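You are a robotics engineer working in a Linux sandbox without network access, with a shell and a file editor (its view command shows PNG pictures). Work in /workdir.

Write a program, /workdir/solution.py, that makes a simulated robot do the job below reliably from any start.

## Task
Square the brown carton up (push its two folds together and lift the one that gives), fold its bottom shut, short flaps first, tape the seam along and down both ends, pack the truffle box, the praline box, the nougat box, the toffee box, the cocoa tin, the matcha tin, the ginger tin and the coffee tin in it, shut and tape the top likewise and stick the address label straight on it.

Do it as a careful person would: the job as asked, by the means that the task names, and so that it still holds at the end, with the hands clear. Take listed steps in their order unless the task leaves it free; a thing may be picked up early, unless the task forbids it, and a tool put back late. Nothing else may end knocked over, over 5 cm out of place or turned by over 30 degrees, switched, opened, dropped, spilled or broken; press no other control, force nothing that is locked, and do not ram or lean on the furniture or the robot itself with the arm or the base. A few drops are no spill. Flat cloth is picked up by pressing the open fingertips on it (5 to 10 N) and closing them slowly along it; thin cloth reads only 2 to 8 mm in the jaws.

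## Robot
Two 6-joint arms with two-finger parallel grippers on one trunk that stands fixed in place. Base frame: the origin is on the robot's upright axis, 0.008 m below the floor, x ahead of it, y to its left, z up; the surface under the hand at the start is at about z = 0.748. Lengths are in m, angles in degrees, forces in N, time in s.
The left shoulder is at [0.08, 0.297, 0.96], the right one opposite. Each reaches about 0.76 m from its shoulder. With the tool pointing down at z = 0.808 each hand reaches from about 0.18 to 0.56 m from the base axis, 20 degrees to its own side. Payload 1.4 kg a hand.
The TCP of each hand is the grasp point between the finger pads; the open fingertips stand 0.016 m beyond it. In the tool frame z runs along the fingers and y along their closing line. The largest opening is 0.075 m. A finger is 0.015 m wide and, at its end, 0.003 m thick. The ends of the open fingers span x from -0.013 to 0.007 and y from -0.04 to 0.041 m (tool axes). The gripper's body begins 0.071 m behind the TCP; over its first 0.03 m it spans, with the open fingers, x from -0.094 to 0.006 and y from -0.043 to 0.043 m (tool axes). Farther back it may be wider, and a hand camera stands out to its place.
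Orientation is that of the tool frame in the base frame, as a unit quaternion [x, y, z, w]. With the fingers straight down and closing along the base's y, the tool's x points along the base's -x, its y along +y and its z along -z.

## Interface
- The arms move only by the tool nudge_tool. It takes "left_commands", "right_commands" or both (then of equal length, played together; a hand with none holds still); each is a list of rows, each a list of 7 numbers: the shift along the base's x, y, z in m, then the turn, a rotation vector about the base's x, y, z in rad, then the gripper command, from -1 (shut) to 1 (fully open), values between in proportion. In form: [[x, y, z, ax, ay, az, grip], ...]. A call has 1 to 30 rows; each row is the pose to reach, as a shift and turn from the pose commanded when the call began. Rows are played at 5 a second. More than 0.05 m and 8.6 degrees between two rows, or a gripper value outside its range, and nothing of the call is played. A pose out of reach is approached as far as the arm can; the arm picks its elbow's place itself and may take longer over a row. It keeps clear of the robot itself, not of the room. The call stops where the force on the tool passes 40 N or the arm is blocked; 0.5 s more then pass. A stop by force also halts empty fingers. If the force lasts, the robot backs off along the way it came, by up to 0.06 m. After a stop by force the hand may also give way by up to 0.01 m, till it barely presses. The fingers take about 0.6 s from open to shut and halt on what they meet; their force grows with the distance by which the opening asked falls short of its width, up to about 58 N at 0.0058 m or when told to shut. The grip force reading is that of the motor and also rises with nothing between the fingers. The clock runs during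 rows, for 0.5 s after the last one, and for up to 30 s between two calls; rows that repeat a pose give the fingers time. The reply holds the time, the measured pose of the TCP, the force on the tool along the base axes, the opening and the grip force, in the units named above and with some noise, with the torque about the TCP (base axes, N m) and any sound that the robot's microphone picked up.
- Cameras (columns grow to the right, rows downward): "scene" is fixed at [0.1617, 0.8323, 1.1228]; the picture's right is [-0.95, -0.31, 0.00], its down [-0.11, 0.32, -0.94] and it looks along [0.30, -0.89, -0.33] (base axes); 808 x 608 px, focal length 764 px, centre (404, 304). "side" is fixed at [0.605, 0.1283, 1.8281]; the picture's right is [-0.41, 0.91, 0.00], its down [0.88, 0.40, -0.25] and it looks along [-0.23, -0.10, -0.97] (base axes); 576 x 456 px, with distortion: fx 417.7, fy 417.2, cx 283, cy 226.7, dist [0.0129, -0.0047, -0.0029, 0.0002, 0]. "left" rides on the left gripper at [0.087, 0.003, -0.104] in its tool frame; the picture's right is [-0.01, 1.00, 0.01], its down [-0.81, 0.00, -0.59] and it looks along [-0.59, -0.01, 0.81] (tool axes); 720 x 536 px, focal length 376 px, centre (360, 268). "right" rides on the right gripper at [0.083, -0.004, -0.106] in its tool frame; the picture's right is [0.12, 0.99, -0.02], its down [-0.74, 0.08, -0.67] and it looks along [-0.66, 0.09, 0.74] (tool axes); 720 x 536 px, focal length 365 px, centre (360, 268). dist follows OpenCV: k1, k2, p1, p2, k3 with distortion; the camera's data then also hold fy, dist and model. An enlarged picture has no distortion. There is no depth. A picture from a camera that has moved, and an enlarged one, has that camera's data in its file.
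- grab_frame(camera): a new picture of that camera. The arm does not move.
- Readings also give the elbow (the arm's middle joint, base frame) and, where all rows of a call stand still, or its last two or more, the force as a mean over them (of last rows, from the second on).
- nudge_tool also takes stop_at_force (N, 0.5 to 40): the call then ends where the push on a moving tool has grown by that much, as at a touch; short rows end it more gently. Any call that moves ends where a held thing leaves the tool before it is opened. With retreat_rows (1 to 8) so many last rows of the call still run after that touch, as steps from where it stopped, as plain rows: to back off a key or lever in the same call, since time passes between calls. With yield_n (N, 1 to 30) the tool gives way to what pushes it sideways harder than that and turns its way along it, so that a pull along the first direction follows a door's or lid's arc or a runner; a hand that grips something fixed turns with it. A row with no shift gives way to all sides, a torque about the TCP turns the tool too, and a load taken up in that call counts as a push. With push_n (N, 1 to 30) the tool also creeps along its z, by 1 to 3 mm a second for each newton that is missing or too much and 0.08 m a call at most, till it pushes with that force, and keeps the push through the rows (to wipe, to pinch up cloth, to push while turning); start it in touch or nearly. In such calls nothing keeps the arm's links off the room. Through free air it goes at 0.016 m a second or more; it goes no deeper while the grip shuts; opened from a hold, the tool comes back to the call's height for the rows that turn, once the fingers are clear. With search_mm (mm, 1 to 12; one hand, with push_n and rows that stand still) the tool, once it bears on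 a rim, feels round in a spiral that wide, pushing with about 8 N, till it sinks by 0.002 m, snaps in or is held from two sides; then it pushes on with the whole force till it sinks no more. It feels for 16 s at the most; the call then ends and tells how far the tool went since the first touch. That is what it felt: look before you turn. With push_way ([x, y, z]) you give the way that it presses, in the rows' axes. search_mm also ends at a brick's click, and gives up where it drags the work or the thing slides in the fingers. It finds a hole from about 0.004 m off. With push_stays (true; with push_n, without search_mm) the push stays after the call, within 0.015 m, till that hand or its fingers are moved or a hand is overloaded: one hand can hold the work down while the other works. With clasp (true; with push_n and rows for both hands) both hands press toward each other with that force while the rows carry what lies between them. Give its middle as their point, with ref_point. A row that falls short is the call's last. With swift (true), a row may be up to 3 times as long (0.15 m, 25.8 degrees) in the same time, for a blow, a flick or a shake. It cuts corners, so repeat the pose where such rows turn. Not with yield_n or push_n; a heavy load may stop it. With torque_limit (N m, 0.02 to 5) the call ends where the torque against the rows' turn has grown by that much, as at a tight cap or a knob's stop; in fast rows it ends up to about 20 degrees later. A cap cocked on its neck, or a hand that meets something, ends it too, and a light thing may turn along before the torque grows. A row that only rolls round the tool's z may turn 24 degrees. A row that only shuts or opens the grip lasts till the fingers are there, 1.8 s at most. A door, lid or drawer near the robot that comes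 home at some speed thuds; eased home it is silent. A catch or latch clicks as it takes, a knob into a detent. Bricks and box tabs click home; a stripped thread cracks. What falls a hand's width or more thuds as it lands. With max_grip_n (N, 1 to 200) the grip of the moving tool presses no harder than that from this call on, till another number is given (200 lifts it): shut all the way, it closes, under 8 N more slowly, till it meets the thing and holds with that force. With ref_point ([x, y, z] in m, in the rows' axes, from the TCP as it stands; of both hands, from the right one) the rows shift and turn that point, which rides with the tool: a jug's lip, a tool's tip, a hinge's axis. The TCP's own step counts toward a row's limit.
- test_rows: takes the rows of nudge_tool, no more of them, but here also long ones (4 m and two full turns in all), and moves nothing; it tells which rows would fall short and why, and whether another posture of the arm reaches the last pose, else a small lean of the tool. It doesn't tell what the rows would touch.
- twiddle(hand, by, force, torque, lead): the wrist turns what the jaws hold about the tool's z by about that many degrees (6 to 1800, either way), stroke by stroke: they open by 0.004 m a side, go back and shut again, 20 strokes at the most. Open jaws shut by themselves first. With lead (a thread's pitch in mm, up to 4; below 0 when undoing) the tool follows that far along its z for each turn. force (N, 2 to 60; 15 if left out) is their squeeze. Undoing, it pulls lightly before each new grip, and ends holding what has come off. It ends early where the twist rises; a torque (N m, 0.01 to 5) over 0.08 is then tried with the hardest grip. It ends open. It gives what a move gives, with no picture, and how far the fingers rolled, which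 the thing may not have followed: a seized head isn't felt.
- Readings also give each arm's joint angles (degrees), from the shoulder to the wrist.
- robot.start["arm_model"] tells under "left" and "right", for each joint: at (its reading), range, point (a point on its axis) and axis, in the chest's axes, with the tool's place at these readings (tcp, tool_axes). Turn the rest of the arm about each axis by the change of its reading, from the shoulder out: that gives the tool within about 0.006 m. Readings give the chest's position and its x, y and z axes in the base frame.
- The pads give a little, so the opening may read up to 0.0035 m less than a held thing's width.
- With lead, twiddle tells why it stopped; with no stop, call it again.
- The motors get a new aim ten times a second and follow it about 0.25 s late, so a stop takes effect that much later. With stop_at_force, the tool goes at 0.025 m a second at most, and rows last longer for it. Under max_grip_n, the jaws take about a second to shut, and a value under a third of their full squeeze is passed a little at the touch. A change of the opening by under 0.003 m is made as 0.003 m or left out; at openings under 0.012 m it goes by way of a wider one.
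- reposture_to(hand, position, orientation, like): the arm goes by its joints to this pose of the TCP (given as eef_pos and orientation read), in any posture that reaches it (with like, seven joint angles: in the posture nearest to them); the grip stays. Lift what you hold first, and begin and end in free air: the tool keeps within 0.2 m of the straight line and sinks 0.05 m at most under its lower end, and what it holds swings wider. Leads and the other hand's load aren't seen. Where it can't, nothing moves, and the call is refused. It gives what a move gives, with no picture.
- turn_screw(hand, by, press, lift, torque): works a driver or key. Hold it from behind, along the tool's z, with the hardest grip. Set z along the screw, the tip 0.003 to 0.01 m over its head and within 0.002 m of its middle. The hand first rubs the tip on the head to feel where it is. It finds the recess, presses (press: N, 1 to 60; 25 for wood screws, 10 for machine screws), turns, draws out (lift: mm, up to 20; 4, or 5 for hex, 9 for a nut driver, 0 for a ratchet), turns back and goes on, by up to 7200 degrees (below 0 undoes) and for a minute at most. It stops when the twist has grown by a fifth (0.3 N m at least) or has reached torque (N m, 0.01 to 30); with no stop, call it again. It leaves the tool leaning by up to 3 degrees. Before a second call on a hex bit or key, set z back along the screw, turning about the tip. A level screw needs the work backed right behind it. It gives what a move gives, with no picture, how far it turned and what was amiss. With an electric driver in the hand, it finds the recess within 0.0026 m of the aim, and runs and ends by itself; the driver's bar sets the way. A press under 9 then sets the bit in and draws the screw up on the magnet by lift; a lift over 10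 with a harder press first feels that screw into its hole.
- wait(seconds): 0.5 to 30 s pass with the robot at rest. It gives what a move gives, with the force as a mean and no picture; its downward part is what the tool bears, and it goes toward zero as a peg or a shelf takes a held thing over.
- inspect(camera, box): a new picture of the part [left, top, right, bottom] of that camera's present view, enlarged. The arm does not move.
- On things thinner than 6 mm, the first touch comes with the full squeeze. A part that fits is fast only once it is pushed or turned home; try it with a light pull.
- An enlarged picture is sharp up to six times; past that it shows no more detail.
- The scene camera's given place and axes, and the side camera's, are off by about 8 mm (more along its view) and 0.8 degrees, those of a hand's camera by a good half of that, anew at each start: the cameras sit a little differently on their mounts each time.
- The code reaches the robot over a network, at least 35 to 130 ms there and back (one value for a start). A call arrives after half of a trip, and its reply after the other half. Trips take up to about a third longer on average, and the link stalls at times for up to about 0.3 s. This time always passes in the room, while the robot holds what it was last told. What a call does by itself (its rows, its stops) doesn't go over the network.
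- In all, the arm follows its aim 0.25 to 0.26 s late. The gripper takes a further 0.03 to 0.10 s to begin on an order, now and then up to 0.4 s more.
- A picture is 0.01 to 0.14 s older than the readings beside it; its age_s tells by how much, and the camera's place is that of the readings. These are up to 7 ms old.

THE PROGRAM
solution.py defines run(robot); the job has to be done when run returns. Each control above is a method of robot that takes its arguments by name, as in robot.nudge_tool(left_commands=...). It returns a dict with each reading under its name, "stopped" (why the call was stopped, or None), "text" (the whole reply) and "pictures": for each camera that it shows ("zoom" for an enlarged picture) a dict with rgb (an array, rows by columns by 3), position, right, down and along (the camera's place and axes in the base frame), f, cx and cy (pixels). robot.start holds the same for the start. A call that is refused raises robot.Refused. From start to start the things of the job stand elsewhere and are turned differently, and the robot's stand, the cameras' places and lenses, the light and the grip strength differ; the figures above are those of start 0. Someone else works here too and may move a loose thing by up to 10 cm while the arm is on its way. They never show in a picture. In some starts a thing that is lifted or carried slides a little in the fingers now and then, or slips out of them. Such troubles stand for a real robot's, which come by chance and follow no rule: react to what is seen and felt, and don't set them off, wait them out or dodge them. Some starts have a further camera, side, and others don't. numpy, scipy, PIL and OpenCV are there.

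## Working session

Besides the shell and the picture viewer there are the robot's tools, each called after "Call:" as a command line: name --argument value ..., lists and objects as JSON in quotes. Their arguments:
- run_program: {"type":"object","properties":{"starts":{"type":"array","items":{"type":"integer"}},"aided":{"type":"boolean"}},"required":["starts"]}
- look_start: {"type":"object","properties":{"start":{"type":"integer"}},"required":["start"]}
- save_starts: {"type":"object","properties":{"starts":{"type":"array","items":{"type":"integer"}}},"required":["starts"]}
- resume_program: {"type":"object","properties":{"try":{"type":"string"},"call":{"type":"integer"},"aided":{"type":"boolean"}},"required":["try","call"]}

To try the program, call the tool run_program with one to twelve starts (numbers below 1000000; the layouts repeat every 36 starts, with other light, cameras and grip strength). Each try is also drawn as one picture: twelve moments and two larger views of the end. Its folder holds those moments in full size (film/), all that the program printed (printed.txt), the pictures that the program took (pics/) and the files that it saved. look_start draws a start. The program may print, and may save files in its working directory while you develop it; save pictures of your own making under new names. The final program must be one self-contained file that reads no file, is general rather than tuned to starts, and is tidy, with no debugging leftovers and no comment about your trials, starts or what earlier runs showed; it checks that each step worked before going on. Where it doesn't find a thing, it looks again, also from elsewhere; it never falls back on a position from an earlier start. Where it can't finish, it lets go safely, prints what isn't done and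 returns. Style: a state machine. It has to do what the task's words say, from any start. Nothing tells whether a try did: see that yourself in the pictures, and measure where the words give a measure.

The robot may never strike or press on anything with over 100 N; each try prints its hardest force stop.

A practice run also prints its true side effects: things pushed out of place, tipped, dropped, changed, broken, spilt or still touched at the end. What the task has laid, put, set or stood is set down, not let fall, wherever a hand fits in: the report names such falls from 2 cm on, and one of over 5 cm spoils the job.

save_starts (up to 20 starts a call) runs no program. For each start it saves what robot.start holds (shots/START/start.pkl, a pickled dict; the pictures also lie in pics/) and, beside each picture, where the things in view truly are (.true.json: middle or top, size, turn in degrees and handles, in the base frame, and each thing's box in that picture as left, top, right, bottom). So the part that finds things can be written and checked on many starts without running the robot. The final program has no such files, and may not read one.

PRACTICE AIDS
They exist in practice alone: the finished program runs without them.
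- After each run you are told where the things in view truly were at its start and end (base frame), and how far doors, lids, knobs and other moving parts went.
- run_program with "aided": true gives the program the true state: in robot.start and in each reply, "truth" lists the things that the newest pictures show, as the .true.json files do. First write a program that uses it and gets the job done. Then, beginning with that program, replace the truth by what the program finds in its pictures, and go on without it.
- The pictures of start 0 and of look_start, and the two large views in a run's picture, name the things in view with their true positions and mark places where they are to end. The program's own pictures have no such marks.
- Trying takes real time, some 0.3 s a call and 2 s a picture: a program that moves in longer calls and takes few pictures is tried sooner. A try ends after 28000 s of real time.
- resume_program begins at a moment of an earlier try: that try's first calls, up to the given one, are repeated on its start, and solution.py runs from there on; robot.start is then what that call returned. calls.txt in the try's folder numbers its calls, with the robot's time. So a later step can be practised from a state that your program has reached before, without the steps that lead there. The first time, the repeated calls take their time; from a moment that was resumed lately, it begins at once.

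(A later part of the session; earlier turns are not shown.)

```bash
cd /workdir && wc -l src/* && ls runs | tail -5
```

```text
   309 src/1_core.py
   252 src/2_rig.py
   283 src/3_see.py
   158 src/4_things.py
    80 src/5_carton.py
   289 src/6_plans.py
   196 src/7_cell.py
   312 src/8_moving.py
   336 src/90_work.py
   204 src/91_job.py
     6 src/mk.sh
  2425 total
061_start0
061_start1
061_start4
062_start0
062_start1
```

```bash
cd /workdir && cat src/90_work*
```

```text
# ---------------------------------------------------------------- working on the carton

FLOOR = BOARD - WALL
PLACES = [(Box, x, y, FLOOR) for x in (-.03, .03) for y in (.02, -.02)] + [(Tin, x, 0, FLOOR) for x in (-.03, .03)] + [
    (Tin, 0, y, FLOOR + Good.HEIGHT) for y in (.03, -.03)]
TILTS = (0, 10, -10, 20, -20)
PACKING_RANGE, SHUTTING_RANGE = ((.42, .05), -120), (((.43, -.125), -47), ((.475, -.125), -47))


class Worker(Mover):
    """Squares, folds, tapes, tips, packs and labels."""

    # where the work is done

    def either(self, plan, carton, least=0.):
        return finest(plan.best(arm, carton.pose, self.surroundings(), None, least) for arm in self.arms)

    def holding(self, carton, grip=gun_grip(True)):
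        """The left hand's steps while the gun goes along: it holds the flaps shut, then the carton steady."""
        hand = np.vstack([hand_balls(.02), self.gun.balls(grip.inv())])
        return [plan.best(self.left, carton.pose, self.fixed(), Step(1, self.right, [rolling(grip, *k).within(carton.pose) for k in part], hand).swept)
                for plan, part in ((shutting_plan(), TAPING[:4]), (dab_plan(*STEADY), TAPING[3:]))]

    def fit_for_shutting(self, carton, least=0.):
        """How well the hands can fold and tape a carton that stands like this."""
        merit = self.room_for(carton)
        if merit > least:
            merit = min(merit, taping_plan().best(self.right, carton.pose, self.fixed(), None, least).merit)
        if merit > least:
            merit = min(merit, *(step.merit for step in self.holding(carton)))
        for plan in [*map(edge_plan, ENDS + SIDES), *map(squeeze_plan, ENDS)]:
            if merit > least:
                merit = min(merit, self.either(plan, carton, least).merit)
        return merit

    def packing(self, carton, place, tilt, least=0.):
        return packing_plan(tilt, *place[1:], place[0] is Box).best(self.left, carton.pose, self.surroundings(), None, least)

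    def fit_for_packing(self, carton, least=0.):
        merit = self.room_for(carton)
        for place in PLACES[::-1]:
            if merit > least:
                merit = min(merit, finest(self.packing(carton, place, tilt, least / 1.6) for tilt in TILTS).merit * 1.6)
        return merit

    def work_place(self, carton, packing):
        """The best place for the carton to be shut in, or packed in. It is best amid the range that the arms allow."""
        fitness, (middle, usual), (far, turn) = (self.fit_for_packing, PACKING_RANGE, (2, 600)) if packing else (
            self.fit_for_shutting, SHUTTING_RANGE[carton.closed], (.25, 40))
        others, choices = np.vstack([self.gun.balls(self.gun.pose)[::4, :3]] + [good.pose.p for good in self.goods if not good.packed]), []
        for foot, change in product(self.grid((.28, .58), (-.22, .3), .015), np.linspace(-1, 1, 9) * (40 if packing else 12)):
            crowd = (Block(flat(foot, usual + change), (LONG / 2, SHORT / 2, 1)).distance(others) < .05).sum()
            choices.append((1 - .05 * crowd - norm(foot[:2] - middle) / far - abs(change) / turn, (foot, usual + change)))
        place = pick_best(choices, lambda place, least: fitness(carton.placed(*place), least), .6)
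        check(place, 'there is no place to work on the carton')
        return carton.placed(*place)

    # squaring

    def squaring(self, blocks):
        """Both hands' steps, and the carton as it will lie after them."""
        carton = self.carton
        fold = carton.pose @ (vec(-LONG / 2, 0, -WALL / 2) - heading(carton.corner) * SHORT / 2)
        base, start = flat((*fold[:2], self.table.z), carton.pose.yaw), round(carton.corner) if carton.corner > 6 else 2
        options = [[squaring_plan(arm.side, off, start).best(arm, base, self.table.blocks(.011) + blocks[1:]) for arm in self.arms]
                   for off in (0, -.02, .02, -.035, .035)]
        return (max(options, key=lambda steps: round(min(step.merit for step in steps) * 4 + .4)),
                carton.changed(None, 75).placed(base @ (X * .18), base.yaw, True))

    def course(self):
        """The room that it takes to square the flat carton, stand it up and work on it."""
        steps, carton = self.squaring(self.fixed())
        check(min(step.merit for step in steps) > 0, 'the hands do not reach the folds')
        parts = [*steps, carton]
        while carton.lying:
            carton, steps, stages = self.next_rest(carton, self.places[0])
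            parts += steps + stages
            check(len(parts) < 25, 'there is no way to stand the carton up')
        for a, b in zip([carton] + self.places, self.places):
            parts += [between(a.facing(b.pose.yaw), b, share) for share in (.25, .5, .75, 1)]
        return np.vstack([zone_of(*parts, wider=.012), [(*self.feeder.pose @ (-X * far), .03) for far in (.05, .09, .13)]])

    def open_up(self, harder):
        """Push the two folds together, lift the right one, and bend the walls over so that they stay up."""
        carton, (left, right) = self.carton, self.arms
        steps, opened = self.squaring(self.fixed())
        check(min(step.merit for step in steps) > 0, 'the hands do not reach the folds')
        self.make_room(zone_of(*steps))
        self.approach(*steps, opening=0)
        self.confirm_carton()
        ways = {step.arm: step.aims for step in steps}
        if carton.corner < 6:
            self.go({arm: (way[1] + Z * (self.table.z - (way[1].pose @ way[1].at)[2] - .004)).exerting(-Z * 4)
                     for arm, way in ways.items()}, speed=.03, hold=2)
            ways = {arm: [aim + Z * ((arm.pose @ arm.aim.at)[2] - self.table.z) for aim in way] for arm, way in ways.items()}
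        self.go({arm: way[1] for arm, way in ways.items()}, speed=.03, hold=1)
        self.settle(left, right, tolerance=.001)
        along = carton.pose.R[:, 0]
        self.go({arm: way[2].exerting() + along * arm.side * .006 for arm, way in ways.items()}, speed=.03, hold=1)
        for first, last, share in ((2, 3, .35), (2, 4, harder), (4, 7, 1)):
            self.go({arm: [aim.exerting(aim.force * share) for aim in way[first:last]] for arm, way in ways.items()}, speed=.035, hold=1)
            if abs((left.lag() - right.lag()) @ along) > .025:
                self.go({arm: [aim.exerting() for aim in way[last - 1::-1]] for arm, way in ways.items()}, speed=.05)
                raise Trouble('the folds did not give')
        self.go({arm: way[7:] for arm, way in ways.items()}, speed=.045, hold=15)
        self.go({right: [*ways[right][:-len(BENDING) - 1:-1], ways[right][-len(BENDING)] + along * .1]}, speed=.04)
        self.carton, self.likely = opened, [carton, opened.changed(None, 35).placed(opened.foot, carton.pose.yaw, True)]
        self.back_off({left: -left.aim.pose.R[:, 2] * .03, right: Z * .05})

    def true_up(self):
        """Hold the standing tube by both long flaps and shear it past square."""
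        carton, blocks, best = self.carton, self.blocks(self.carton), [Step(), Step()]
        over = np.interp(carton.corner, (80, 85, 95, 110), (148, 140, 62, 45))
        corners = [carton.corner, *np.linspace(carton.corner, over, 5)]
        for (holder, mover), (held, moved) in product((self.arms, self.arms[::-1]), (SIDES, SIDES[::-1])):
            shifts = [carton.pose.R @ (heading(corner) - heading(carton.corner)) * SHORT * (1 if moved == 'back' else -1) for corner in corners]
            hold = pinch_plan(held, round(carton.corner), (0,)).best(holder, carton.pose, blocks)
            if hold.merit > best[1].merit:
                move = pinch_plan(moved, round(carton.corner), (0,) * 5).best(mover, [carton.pose + k for k in shifts], blocks, hold.swept)
                move.merit = min(move.merit, hold.merit)
                best = max(best, [hold, move], key=lambda steps: steps[1].merit)
        hold, move = best
        check(move.merit > 0, 'the hands cannot take both long flaps')
        self.pinch(hold, move)
        self.go({move.arm: move.aims[2:]}, speed=.08, hold=2)
        square = move.aims[1] + carton.pose.R @ (heading(90) - heading(carton.corner)) * SHORT * np.sign(
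            (carton.pose.inv() @ move.aims[1].pose.p)[1])
        self.go({move.arm: [*move.aims[-2:2:-1], square]}, speed=.06, hold=2)
        self.carton = carton.changed(carton.pose + (square.pose.p - move.aims[1].pose.p) / 2, 90)
        self.unpinch(hold.arm, move.arm)

    # folding

    def bend(self, side):
        """Press a flap down by its free edge."""
        carton = self.carton
        step = self.either(edge_plan(side, round(carton.folds[side])), carton)
        check(step.merit > 0, f'the hands cannot get at the {side} flap')
        arm, (above, first, *way) = step.arm, step.aims
        self.approach(step, opening=0)
        self.confirm_carton()
        self.go({arm: first.exerting(-Z * 2)}, speed=.03, hold=1)
        self.carton, self.likely = carton.changed(**{side: 65 if side in ENDS else 45}), [carton, carton.changed(**{side: 25})]
        jammed = False
        for i, aim in enumerate(way):
            lag = arm.lag()
            jammed = lag[2] < -.016 and i < len(way) - 3
            if jammed:
                break
            lag[2] *= i > 2
            arm.bias += .8 * (arm.solve(arm.aim.pose + lag)[0] - arm.solve(arm.aim.pose)[0])
            self.go({arm: aim}, speed=.05, hold=1)
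        arm.bias = np.zeros(6)
        self.go({arm: [arm.aim.exerting(), arm.aim.exerting() + Z * (above.pose.p[2] - arm.aim.pose.p[2])]}, speed=.045)
        return not jammed

    def crease(self, side, opening):
        """Squeeze a short flap against its wall, so that it stays down."""
        step = self.either(squeeze_plan(side), self.carton)
        check(step.merit > 0, f'the hands cannot get at the {side} flap')
        arm, aims = step.arm, step.aims
        self.approach(step, opening=Arm.FULL)
        self.confirm_carton()
        self.go({arm: aims[1:3]}, speed=.05, hold=1)
        check(norm(arm.lag()) < .02, f'the jaws do not get over the {side} wall')
        for width in (.05, .03, opening, opening):
            self.go({arm: aims[3].exerting(opening=width)}, hold=3, max_grip_n=200)
        self.go({arm: [aim.exerting(opening=Arm.FULL) for aim in aims[2::-1]]}, speed=.035)
        self.carton, self.likely = self.carton.changed(**{side: 93}), [self.carton]

    # taping

    def roll_tape(self):
        """With the gun in the right hand: hold the long flaps shut and tape up one end, along the seam and down the other."""
        carton, (left, right), grip = self.carton, self.arms, self.right.grip

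        def roll(x, z, pitch, force=(0, 0, 0)):
            stopped = self.go({right: rolling(grip, x, z - .003, pitch, force).within(carton.pose)}, speed=.04, hold=1)
            check(not stopped, f'the tape gun was stopped: {stopped}')

        def round_corner(pitch, *points):
            for x, z in points:
                roll(x, z, pitch)
            self.settle(right)

        hold, steady = self.holding(carton, grip)
        check(min(hold.merit, steady.merit) > 0, 'the left hand cannot hold the flaps down')
        self.move(right, rolling(grip, *TAPING[0]).within(carton.pose).pose)
        right.busy = True
        self.approach(hold, opening=Arm.FULL)
        self.confirm_carton()
        self.go({left: hold.aims[1:]}, speed=.04, hold=2)
        check(left.lag()[2] > -.012, 'the long flaps do not shut')
        self.carton, self.likely = carton.changed(**SHUT), [carton]
        round_corner(10, (AT_WALL + .007, -.05))
        for z in (-.05, -.035, -.02, -.004):
            roll(AT_WALL, z, 10, -X * 5)
        round_corner(10, (AT_WALL, -.004), (AT_WALL - .001, .01), (.12, ON_TOP + .003), (.104, ON_TOP + .002))
        roll(.104, ON_TOP, 10, -Z * 5)
        roll(*TAPING[3], -Z * 6)
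        self.back_off({left: Z * .03})
        self.dab(steady.aims[0], 16)
        for point in TAPING[4:7]:
            roll(*point, -Z * 6)
        round_corner(-55, (-.1, ON_TOP), (-.12, ON_TOP + .002), (-AT_WALL - .001, .008), (-AT_WALL - .002, -.008))
        for z in (-.008, -.025, -.04, -.055, -.07):
            roll(-AT_WALL, z, -55, X * 6)
        for pitch in (-46, -40, -34):
            roll(-AT_WALL, -.07, pitch, X * 6)
        roll(-AT_WALL - .03, -.07, -34)
        self.back_off({left: Z * .03})
        self.move(left, raised(left, 45))
        right.busy = False

    def dab(self, aim, force):
        """The left fingertips come down on a point and press."""
        self.travel({self.left: aim.pose + Z * .015}, self.blocks(), 0, .012)
        self.settle(self.left)
        self.go({self.left: [aim.exerting(-Z * 2), aim.exerting(-Z * force)]}, speed=.04, hold=2)

    # turning the carton over

    def tipping(self, start, goal, least=0.):
        """Both hands' steps to lift the carton by two points off its middle and lay it on its side."""
        first, last = start.pose @ PIVOT, goal.pose @ vec(0, -PIVOT[1], -WALL - PIVOT[2])
        tall, ahead = math.hypot(SHORT / 2 + BOARD - PIVOT[1], WALL + FLAP + PIVOT[2]), -goal.pose.R[:, 2]
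        foot = vec(*last[:2], self.table.z) - ahead * tall * .45
        points = [first, vec(*first[:2], self.table.z + tall + .004), foot + Z * (tall + .01)]
        points += [foot + tall * (Z * cos(a) + ahead * sin(a)) - Z * .004 for a in (5, 15, 27)] + [last - Z * .003]
        frames = [flat(point, (goal if i > 1 else start).pose.yaw) for i, point in enumerate(points)]
        return [pivot_plan(arm.side).best(arm, frames, self.surroundings(), None, least) for arm in self.arms]

    def tip_over(self, target):
        """Lay the carton, which stands on its open flaps, on its side with those toward the robot."""
        start, model = self.carton, Carton(closed=True)

        def merit(choice, least):
            goal = model.placed(*choice, True)
            value = self.room_for(goal)
            if value > least:
                value = min(value, *(step.merit for step in self.tipping(start, goal, least)))
            if value > least:
                value = min(value, self.fit_for_standing(goal, target, least))
            return value

        choices = [(1 - norm(foot - start.foot) * 2 - abs(turn) / 250, (foot + heading(start.pose.yaw + turn + 90) * .04, start.pose.yaw + turn))
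                   for foot in self.grid((.3, .6), (-.2, .2), .03) for turn in range(-75, 16, 15)]
        choice = pick_best(choices, merit, .65)
        check(choice, 'there is no room to turn the carton over')
        goal = model.placed(*choice, True)
        steps = self.tipping(start, goal)
        self.make_room(zone_of(goal, start.placed((start.foot + goal.foot) / 2, (start.pose.yaw + choice[1]) / 2)))
        inward = {step.arm: [step.arm.side * (goal if i > 1 else start).pose.R[:, 0] for i in range(7)] for step in steps}
        self.approach(*(Step(1, step.arm, [step.aims[0] + inward[step.arm][0] * -.02]) for step in steps), opening=0)
        self.confirm_carton()
        self.go({step.arm: [step.aims[0], step.aims[0].exerting(inward[step.arm][0] * 8)] for step in steps}, speed=.04, hold=2)
        self.carton, self.likely = goal, [start]
        self.go({step.arm: [aim.exerting(way * 8 + Z * .45) for aim, way in zip(step.aims, inward[step.arm])] for step in steps},
                speed=.05, spin=15, hold=2)
        self.go({step.arm: [step.aims[-1], step.aims[-1] + inward[step.arm][-1] * -.025] for step in steps}, speed=.04)

    # packing

    def stow(self, good, place, tilt):
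        """Put a good in its place in the carton. A box is then pushed against the long wall."""
        arm, carton = self.left, self.carton
        step = self.packing(carton, place, tilt)
        self.take_good(good, self.picking(good, tilt))
        self.lift(arm)
        self.approach(step)
        self.confirm_carton()
        self.lower(step)
        self.release(arm, arm.width + .012)
        good.packed, there = True, step.aims[-1]
        self.go({arm: there + Z * .028}, speed=.06)
        if isinstance(good, Box):
            across = carton.pose.R[:, 1] * place[2]
            self.go({arm: [(there + Z * .028).exerting(opening=0), there + (Z * .028 - across * 1.8)]}, speed=.06, hold=1)
            self.go({arm: [there + (Z * .003 - across * 1.8), there + (Z * .003 - across)]}, speed=.05, hold=1)
            self.settle(arm, tries=1)
            self.play({arm: [arm.aim.exerting(opening=opening) for opening in (.015, .03, .045, .055, .062, .062, .062, .05)]})
        self.go({arm: step.aims[-2::-1]})

    # labelling

    def labelling(self):
        """The steps that take the label, lay it on a long flap and press it down."""
        blocks, best = self.surroundings(), (0, None, None, None, None)
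        for how in product(range(-60, 61, 15), (25, 35, 45), (1, -1)):
            worth = 1 - abs(how[0]) / 300 - how[1] / 200
            take = label_plan(*how).best(self.right, self.feeder.pose + Z * (Feeder.HEIGHT + .002), self.blocks(), None, best[0] / worth)
            for y, yaw in product((-.042, .042), (180, 0)):
                if take.merit * worth > best[0]:
                    place = flat((0, y, BOARD + .006), yaw)
                    lay = label_plan(*how).best(self.right, self.carton.pose @ place, blocks + self.carton.blocks(SIDES), None, best[0] / worth)
                    points = [tuple((place @ (X * s))[:2].round(3)) for s in (.035, 0, -.035)]
                    if lay.merit > 0:
                        first = dab_plan(points[0]).best(self.left, self.carton.pose, blocks, lay.swept)
                        best = max(best, (worth * min(take.merit, lay.merit, first.merit), take, lay, first, place), key=lambda k: k[0])
        check(best[0] > 0, 'the hands cannot bring the label to the carton')
        return best[1:]

    def stick_label(self):
        left, right = self.arms
        take, lay, press, place = self.labelling()
        along = (self.carton.pose @ place).R[:, 0]
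        self.approach(take, opening=.025)
        slip = self.confirm(self.feeder, right)
        near, there, off = (aim.within(slip) for aim in take.aims)
        self.go({right: [near, there]}, speed=.04, hold=1)
        self.settle(right)
        self.jaws(right, 0, hold=4, max_grip_n=200)
        self.go({right: [off, off + Z * .03]}, speed=.04, hold=1)
        right.held, right.grip = Label('label'), (self.feeder.pose + Z * Feeder.HEIGHT).inv() @ there.pose
        down = lay.aims[1]
        self.move(right, down.pose + Z * .06)
        right.busy = True
        self.settle(right)
        self.go({right: [down + (Z * h + along * (.086 - math.sqrt(.086 ** 2 - h * h))) for h in (.04, .02, 0)]}, speed=.03, hold=1)
        self.settle(right)
        right.held = None
        self.dab(press.aims[0], 8)
        self.go({right: (down + -Z * .002).exerting(opening=.012)}, hold=3)
        away = -unit(down.pose.R[:, 2] * (1, 1, 0))
        self.go({right: [down + (away * .015 - Z * .003), down + away * .04, down + (away * .05 + Z * .04)]}, speed=.03)
        left.busy, right.busy = True, False
        self.move(right, raised(right, -35))
        self.back_off({left: Z * .015})
        for s in (0, -.035):
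            press = dab_plan(tuple((place @ (X * s))[:2].round(3))).best(left, self.carton.pose, self.surroundings())
            check(press.merit > 0, 'the hand cannot press the label down')
            self.dab(press.aims[0], 8)
            self.back_off({left: Z * .015})
        left.busy = False
```

```bash
cd /workdir && cat src/91_job*
```

```text
# ---------------------------------------------------------------- the job

class Job(Worker):
    """The state machine. Each state does one step, or finds it done, and names the next state."""
    STEPS = ('squaring the carton', 'folding its bottom', 'taping its bottom', 'packing the goods', 'folding its top',
             'taping its top', 'sticking the label on', 'putting the tape gun back')

    def __init__(self, robot):
        super().__init__(robot)
        self.state, self.done, self.visits, self.failures = 'survey', 0, Counter(), Counter()
        self.creased, self.jams = set(), 0

    def observe(self):
        likely, self.likely = self.likely, []
        return self.see_carton(*likely)

    @property
    def place(self):
        """Where the carton is to stand for the step at hand."""
        return self.places[np.clip(self.done - 2, 0, 2)]

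    def survey(self):
        views = self.calibrate()
        missing = [thing for thing in [self.card, self.feeder, self.gun, *self.goods] if not self.find(thing, views)]
        for thing in missing:
            arm = self.left if isinstance(thing, Good) else self.right
            if thing is not self.card:
                self.search(thing, arm, self.carton.foot + vec(.05, arm.side * .33, 0))
        return 'prepare'

    def prepare(self):
        """While the carton lies flat, put the gun and the goods out of the way of the work."""
        self.places = [self.work_place(Carton(closed=closed), packing) for closed, packing in ((False, False), (True, True), (True, False))]
        zone = self.course()
        self.reserved = np.vstack([zone, zone_of(*self.places, wider=.06)])
        if self.make_room(zone):
            return 'prepare'
        if not self.gun_turned:
            self.turn_gun(zone)
        return 'square'

    def square(self):
        carton = self.observe()
        if not carton.lying or carton.corner > 45:
            return 'stand'
        self.open_up(1 + .25 * min(self.failures['square', 0], 2))
        return 'square'

    def stand(self):
        """Bring the carton upright and square to where it can be shut."""
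        carton = self.carton
        if carton.lying and carton.corner < 45:
            return 'square'
        if carton.lying or self.fit_for_shutting(carton) < .5 * self.fit_for_shutting(self.place):
            self.carry_toward(self.place)
        elif abs(carton.corner - 90) > 16:
            self.true_up()
        else:
            self.done, self.creased, self.jams = max(self.done, 1), set(), 0
            return 'fold'
        self.observe()
        return 'stand'

    def fold(self):
        carton = self.carton
        if carton.lying:
            return 'stand'
        standing = [side for side, fold in carton.folds.items() if fold < (45 if side in ENDS else 32)]
        fresh = [side for side in ENDS if side not in self.creased and side not in standing]
        if standing and standing[0] in ENDS:
            self.bend(standing[0])
        elif fresh:
            self.crease(fresh[0], .012 if carton.closed or self.jams else .017)
            self.creased.add(fresh[0])
        elif not standing:
            self.done = 5 if carton.closed else 2
            return 'tape'
        elif not self.bend(standing[0]):
            self.creased, self.jams = set(), self.jams + 1
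        self.observe()
        return 'fold'

    def tape(self):
        if not self.right.held:
            self.make_room(zone_of(taping_plan().best(self.right, self.carton.pose, self.fixed())))
            if self.gun_step(self.gun.pose, True).merit <= 0:
                self.turn_gun()
            self.take_gun(True)
        self.roll_tape()
        carton = self.observe()
        check(min(carton.folds[side] for side in SIDES) > 78, 'the tape does not hold the flaps')
        self.done = 6 if carton.closed else 3
        return 'lay_gun_down'

    def lay_gun_down(self):
        if self.right.held:
            self.lay_gun(self.gun.pose)
        return 'label' if self.carton.closed else 'gather'

    def gather(self):
        """Fetch the far goods while the carton is not in the arm's way."""
        far = [good for good in self.by_distance(self.goods) if norm((good.pose.p - self.left.chain.base)[:2]) > .52]
        if not far:
            return 'turn_over'
        self.shift_good(far[0], zone_of(self.place, wider=.02))
        return 'gather'

    def turn_over(self):
        if not self.observe().closed:
            self.tip_over(self.place)
            check(self.observe().closed, 'the carton did not turn over')
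        return 'set_up'

    def set_up(self):
        """Bring the carton, open end up, to where it can be packed."""
        if not self.carton.lying and self.fit_for_packing(self.carton) > .65 * self.fit_for_packing(self.place):
            return 'pack'
        self.carry_toward(self.place)
        self.observe()
        return 'set_up'

    def pack(self):
        waiting = [good for good in self.goods if not good.packed]
        if not waiting:
            self.done = 4
            self.observe()
            return 'stand'
        place = PLACES[-len(waiting)]
        goods = self.by_distance(good for good in waiting if isinstance(good, place[0]))
        merits = {tilt: self.packing(self.carton, place, tilt).merit for tilt in TILTS}
        if max(merits.values()) <= 0:
            return 'set_up'
        choices = [(merit, (good, tilt)) for tilt, merit in merits.items() if merit > .6 * max(merits.values()) for good in goods]
        choice = pick_best(choices, lambda choice, least: self.picking(*choice, least=max(least, .3)).merit)
        if choice:
            self.stow(choice[0], place, choice[1])
        else:
            self.shift_good(goods[0])
        return 'pack'

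    def return_gun(self):
        if norm(self.gun.pose.p - self.gun_home.p) < .04 and angle(self.gun.pose.R, self.gun_home.R) < 23:
            self.done = 8
            return 'clear_hands'
        pose, merit = self.home_for_gun(self.carton)
        if merit > .3:
            self.take_gun(False)
            self.lay_gun(pose)
            self.confirm(self.gun, self.right)
        else:
            self.slide(self.sliding_goal(self.observe(), lambda goal, _: self.home_for_gun(goal)[1] * 1.5))
            self.observe()
        return 'return_gun'

    def label(self):
        self.observe()
        self.stick_label()
        self.done = 7
        return 'return_gun'

    def clear_hands(self):
        self.travel({arm: raised(arm, arm.side * 30) for arm in self.arms}, self.blocks(), Arm.FULL)
        return None

    def recover(self):
        """Take all force off, let go of what is not carried, and draw back."""
        for arm in self.arms:
            arm.restart()
            arm.busy = False
            if arm.held and arm.width < .01:
                arm.held = None
            self.go({arm: arm.aim.exerting(opening=None if arm.held else min(arm.width + .02, Arm.FULL))}, hold=2)
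            if arm.reach(arm.pose.back(.02) + Z * .03) > 0:
                self.go({arm: arm.pose.back(.02) + Z * .03}, speed=.06)
        if self.left.held:
            self.set_good_aside()
        if self.table:
            self.observe()

    def step(self):
        key = self.state, self.done
        self.visits[key] += 1
        try:
            self.state = getattr(self, self.state)()
        except Trouble as trouble:
            print(f'{self.state}: {trouble}')
            self.failures[key] += 1
            self.recover()
        check(self.failures[key] < 6 and self.visits[key] < 30, 'no headway')

    def run(self):
        try:
            while self.state:
                self.step()
        except Trouble as trouble:
            print(f'Stopped in the state {self.state}: {trouble}')
        if self.done < len(self.STEPS):
            print('Not done:', ', '.join(self.STEPS[self.done:]))


def run(robot):
    Job(robot).run()
```

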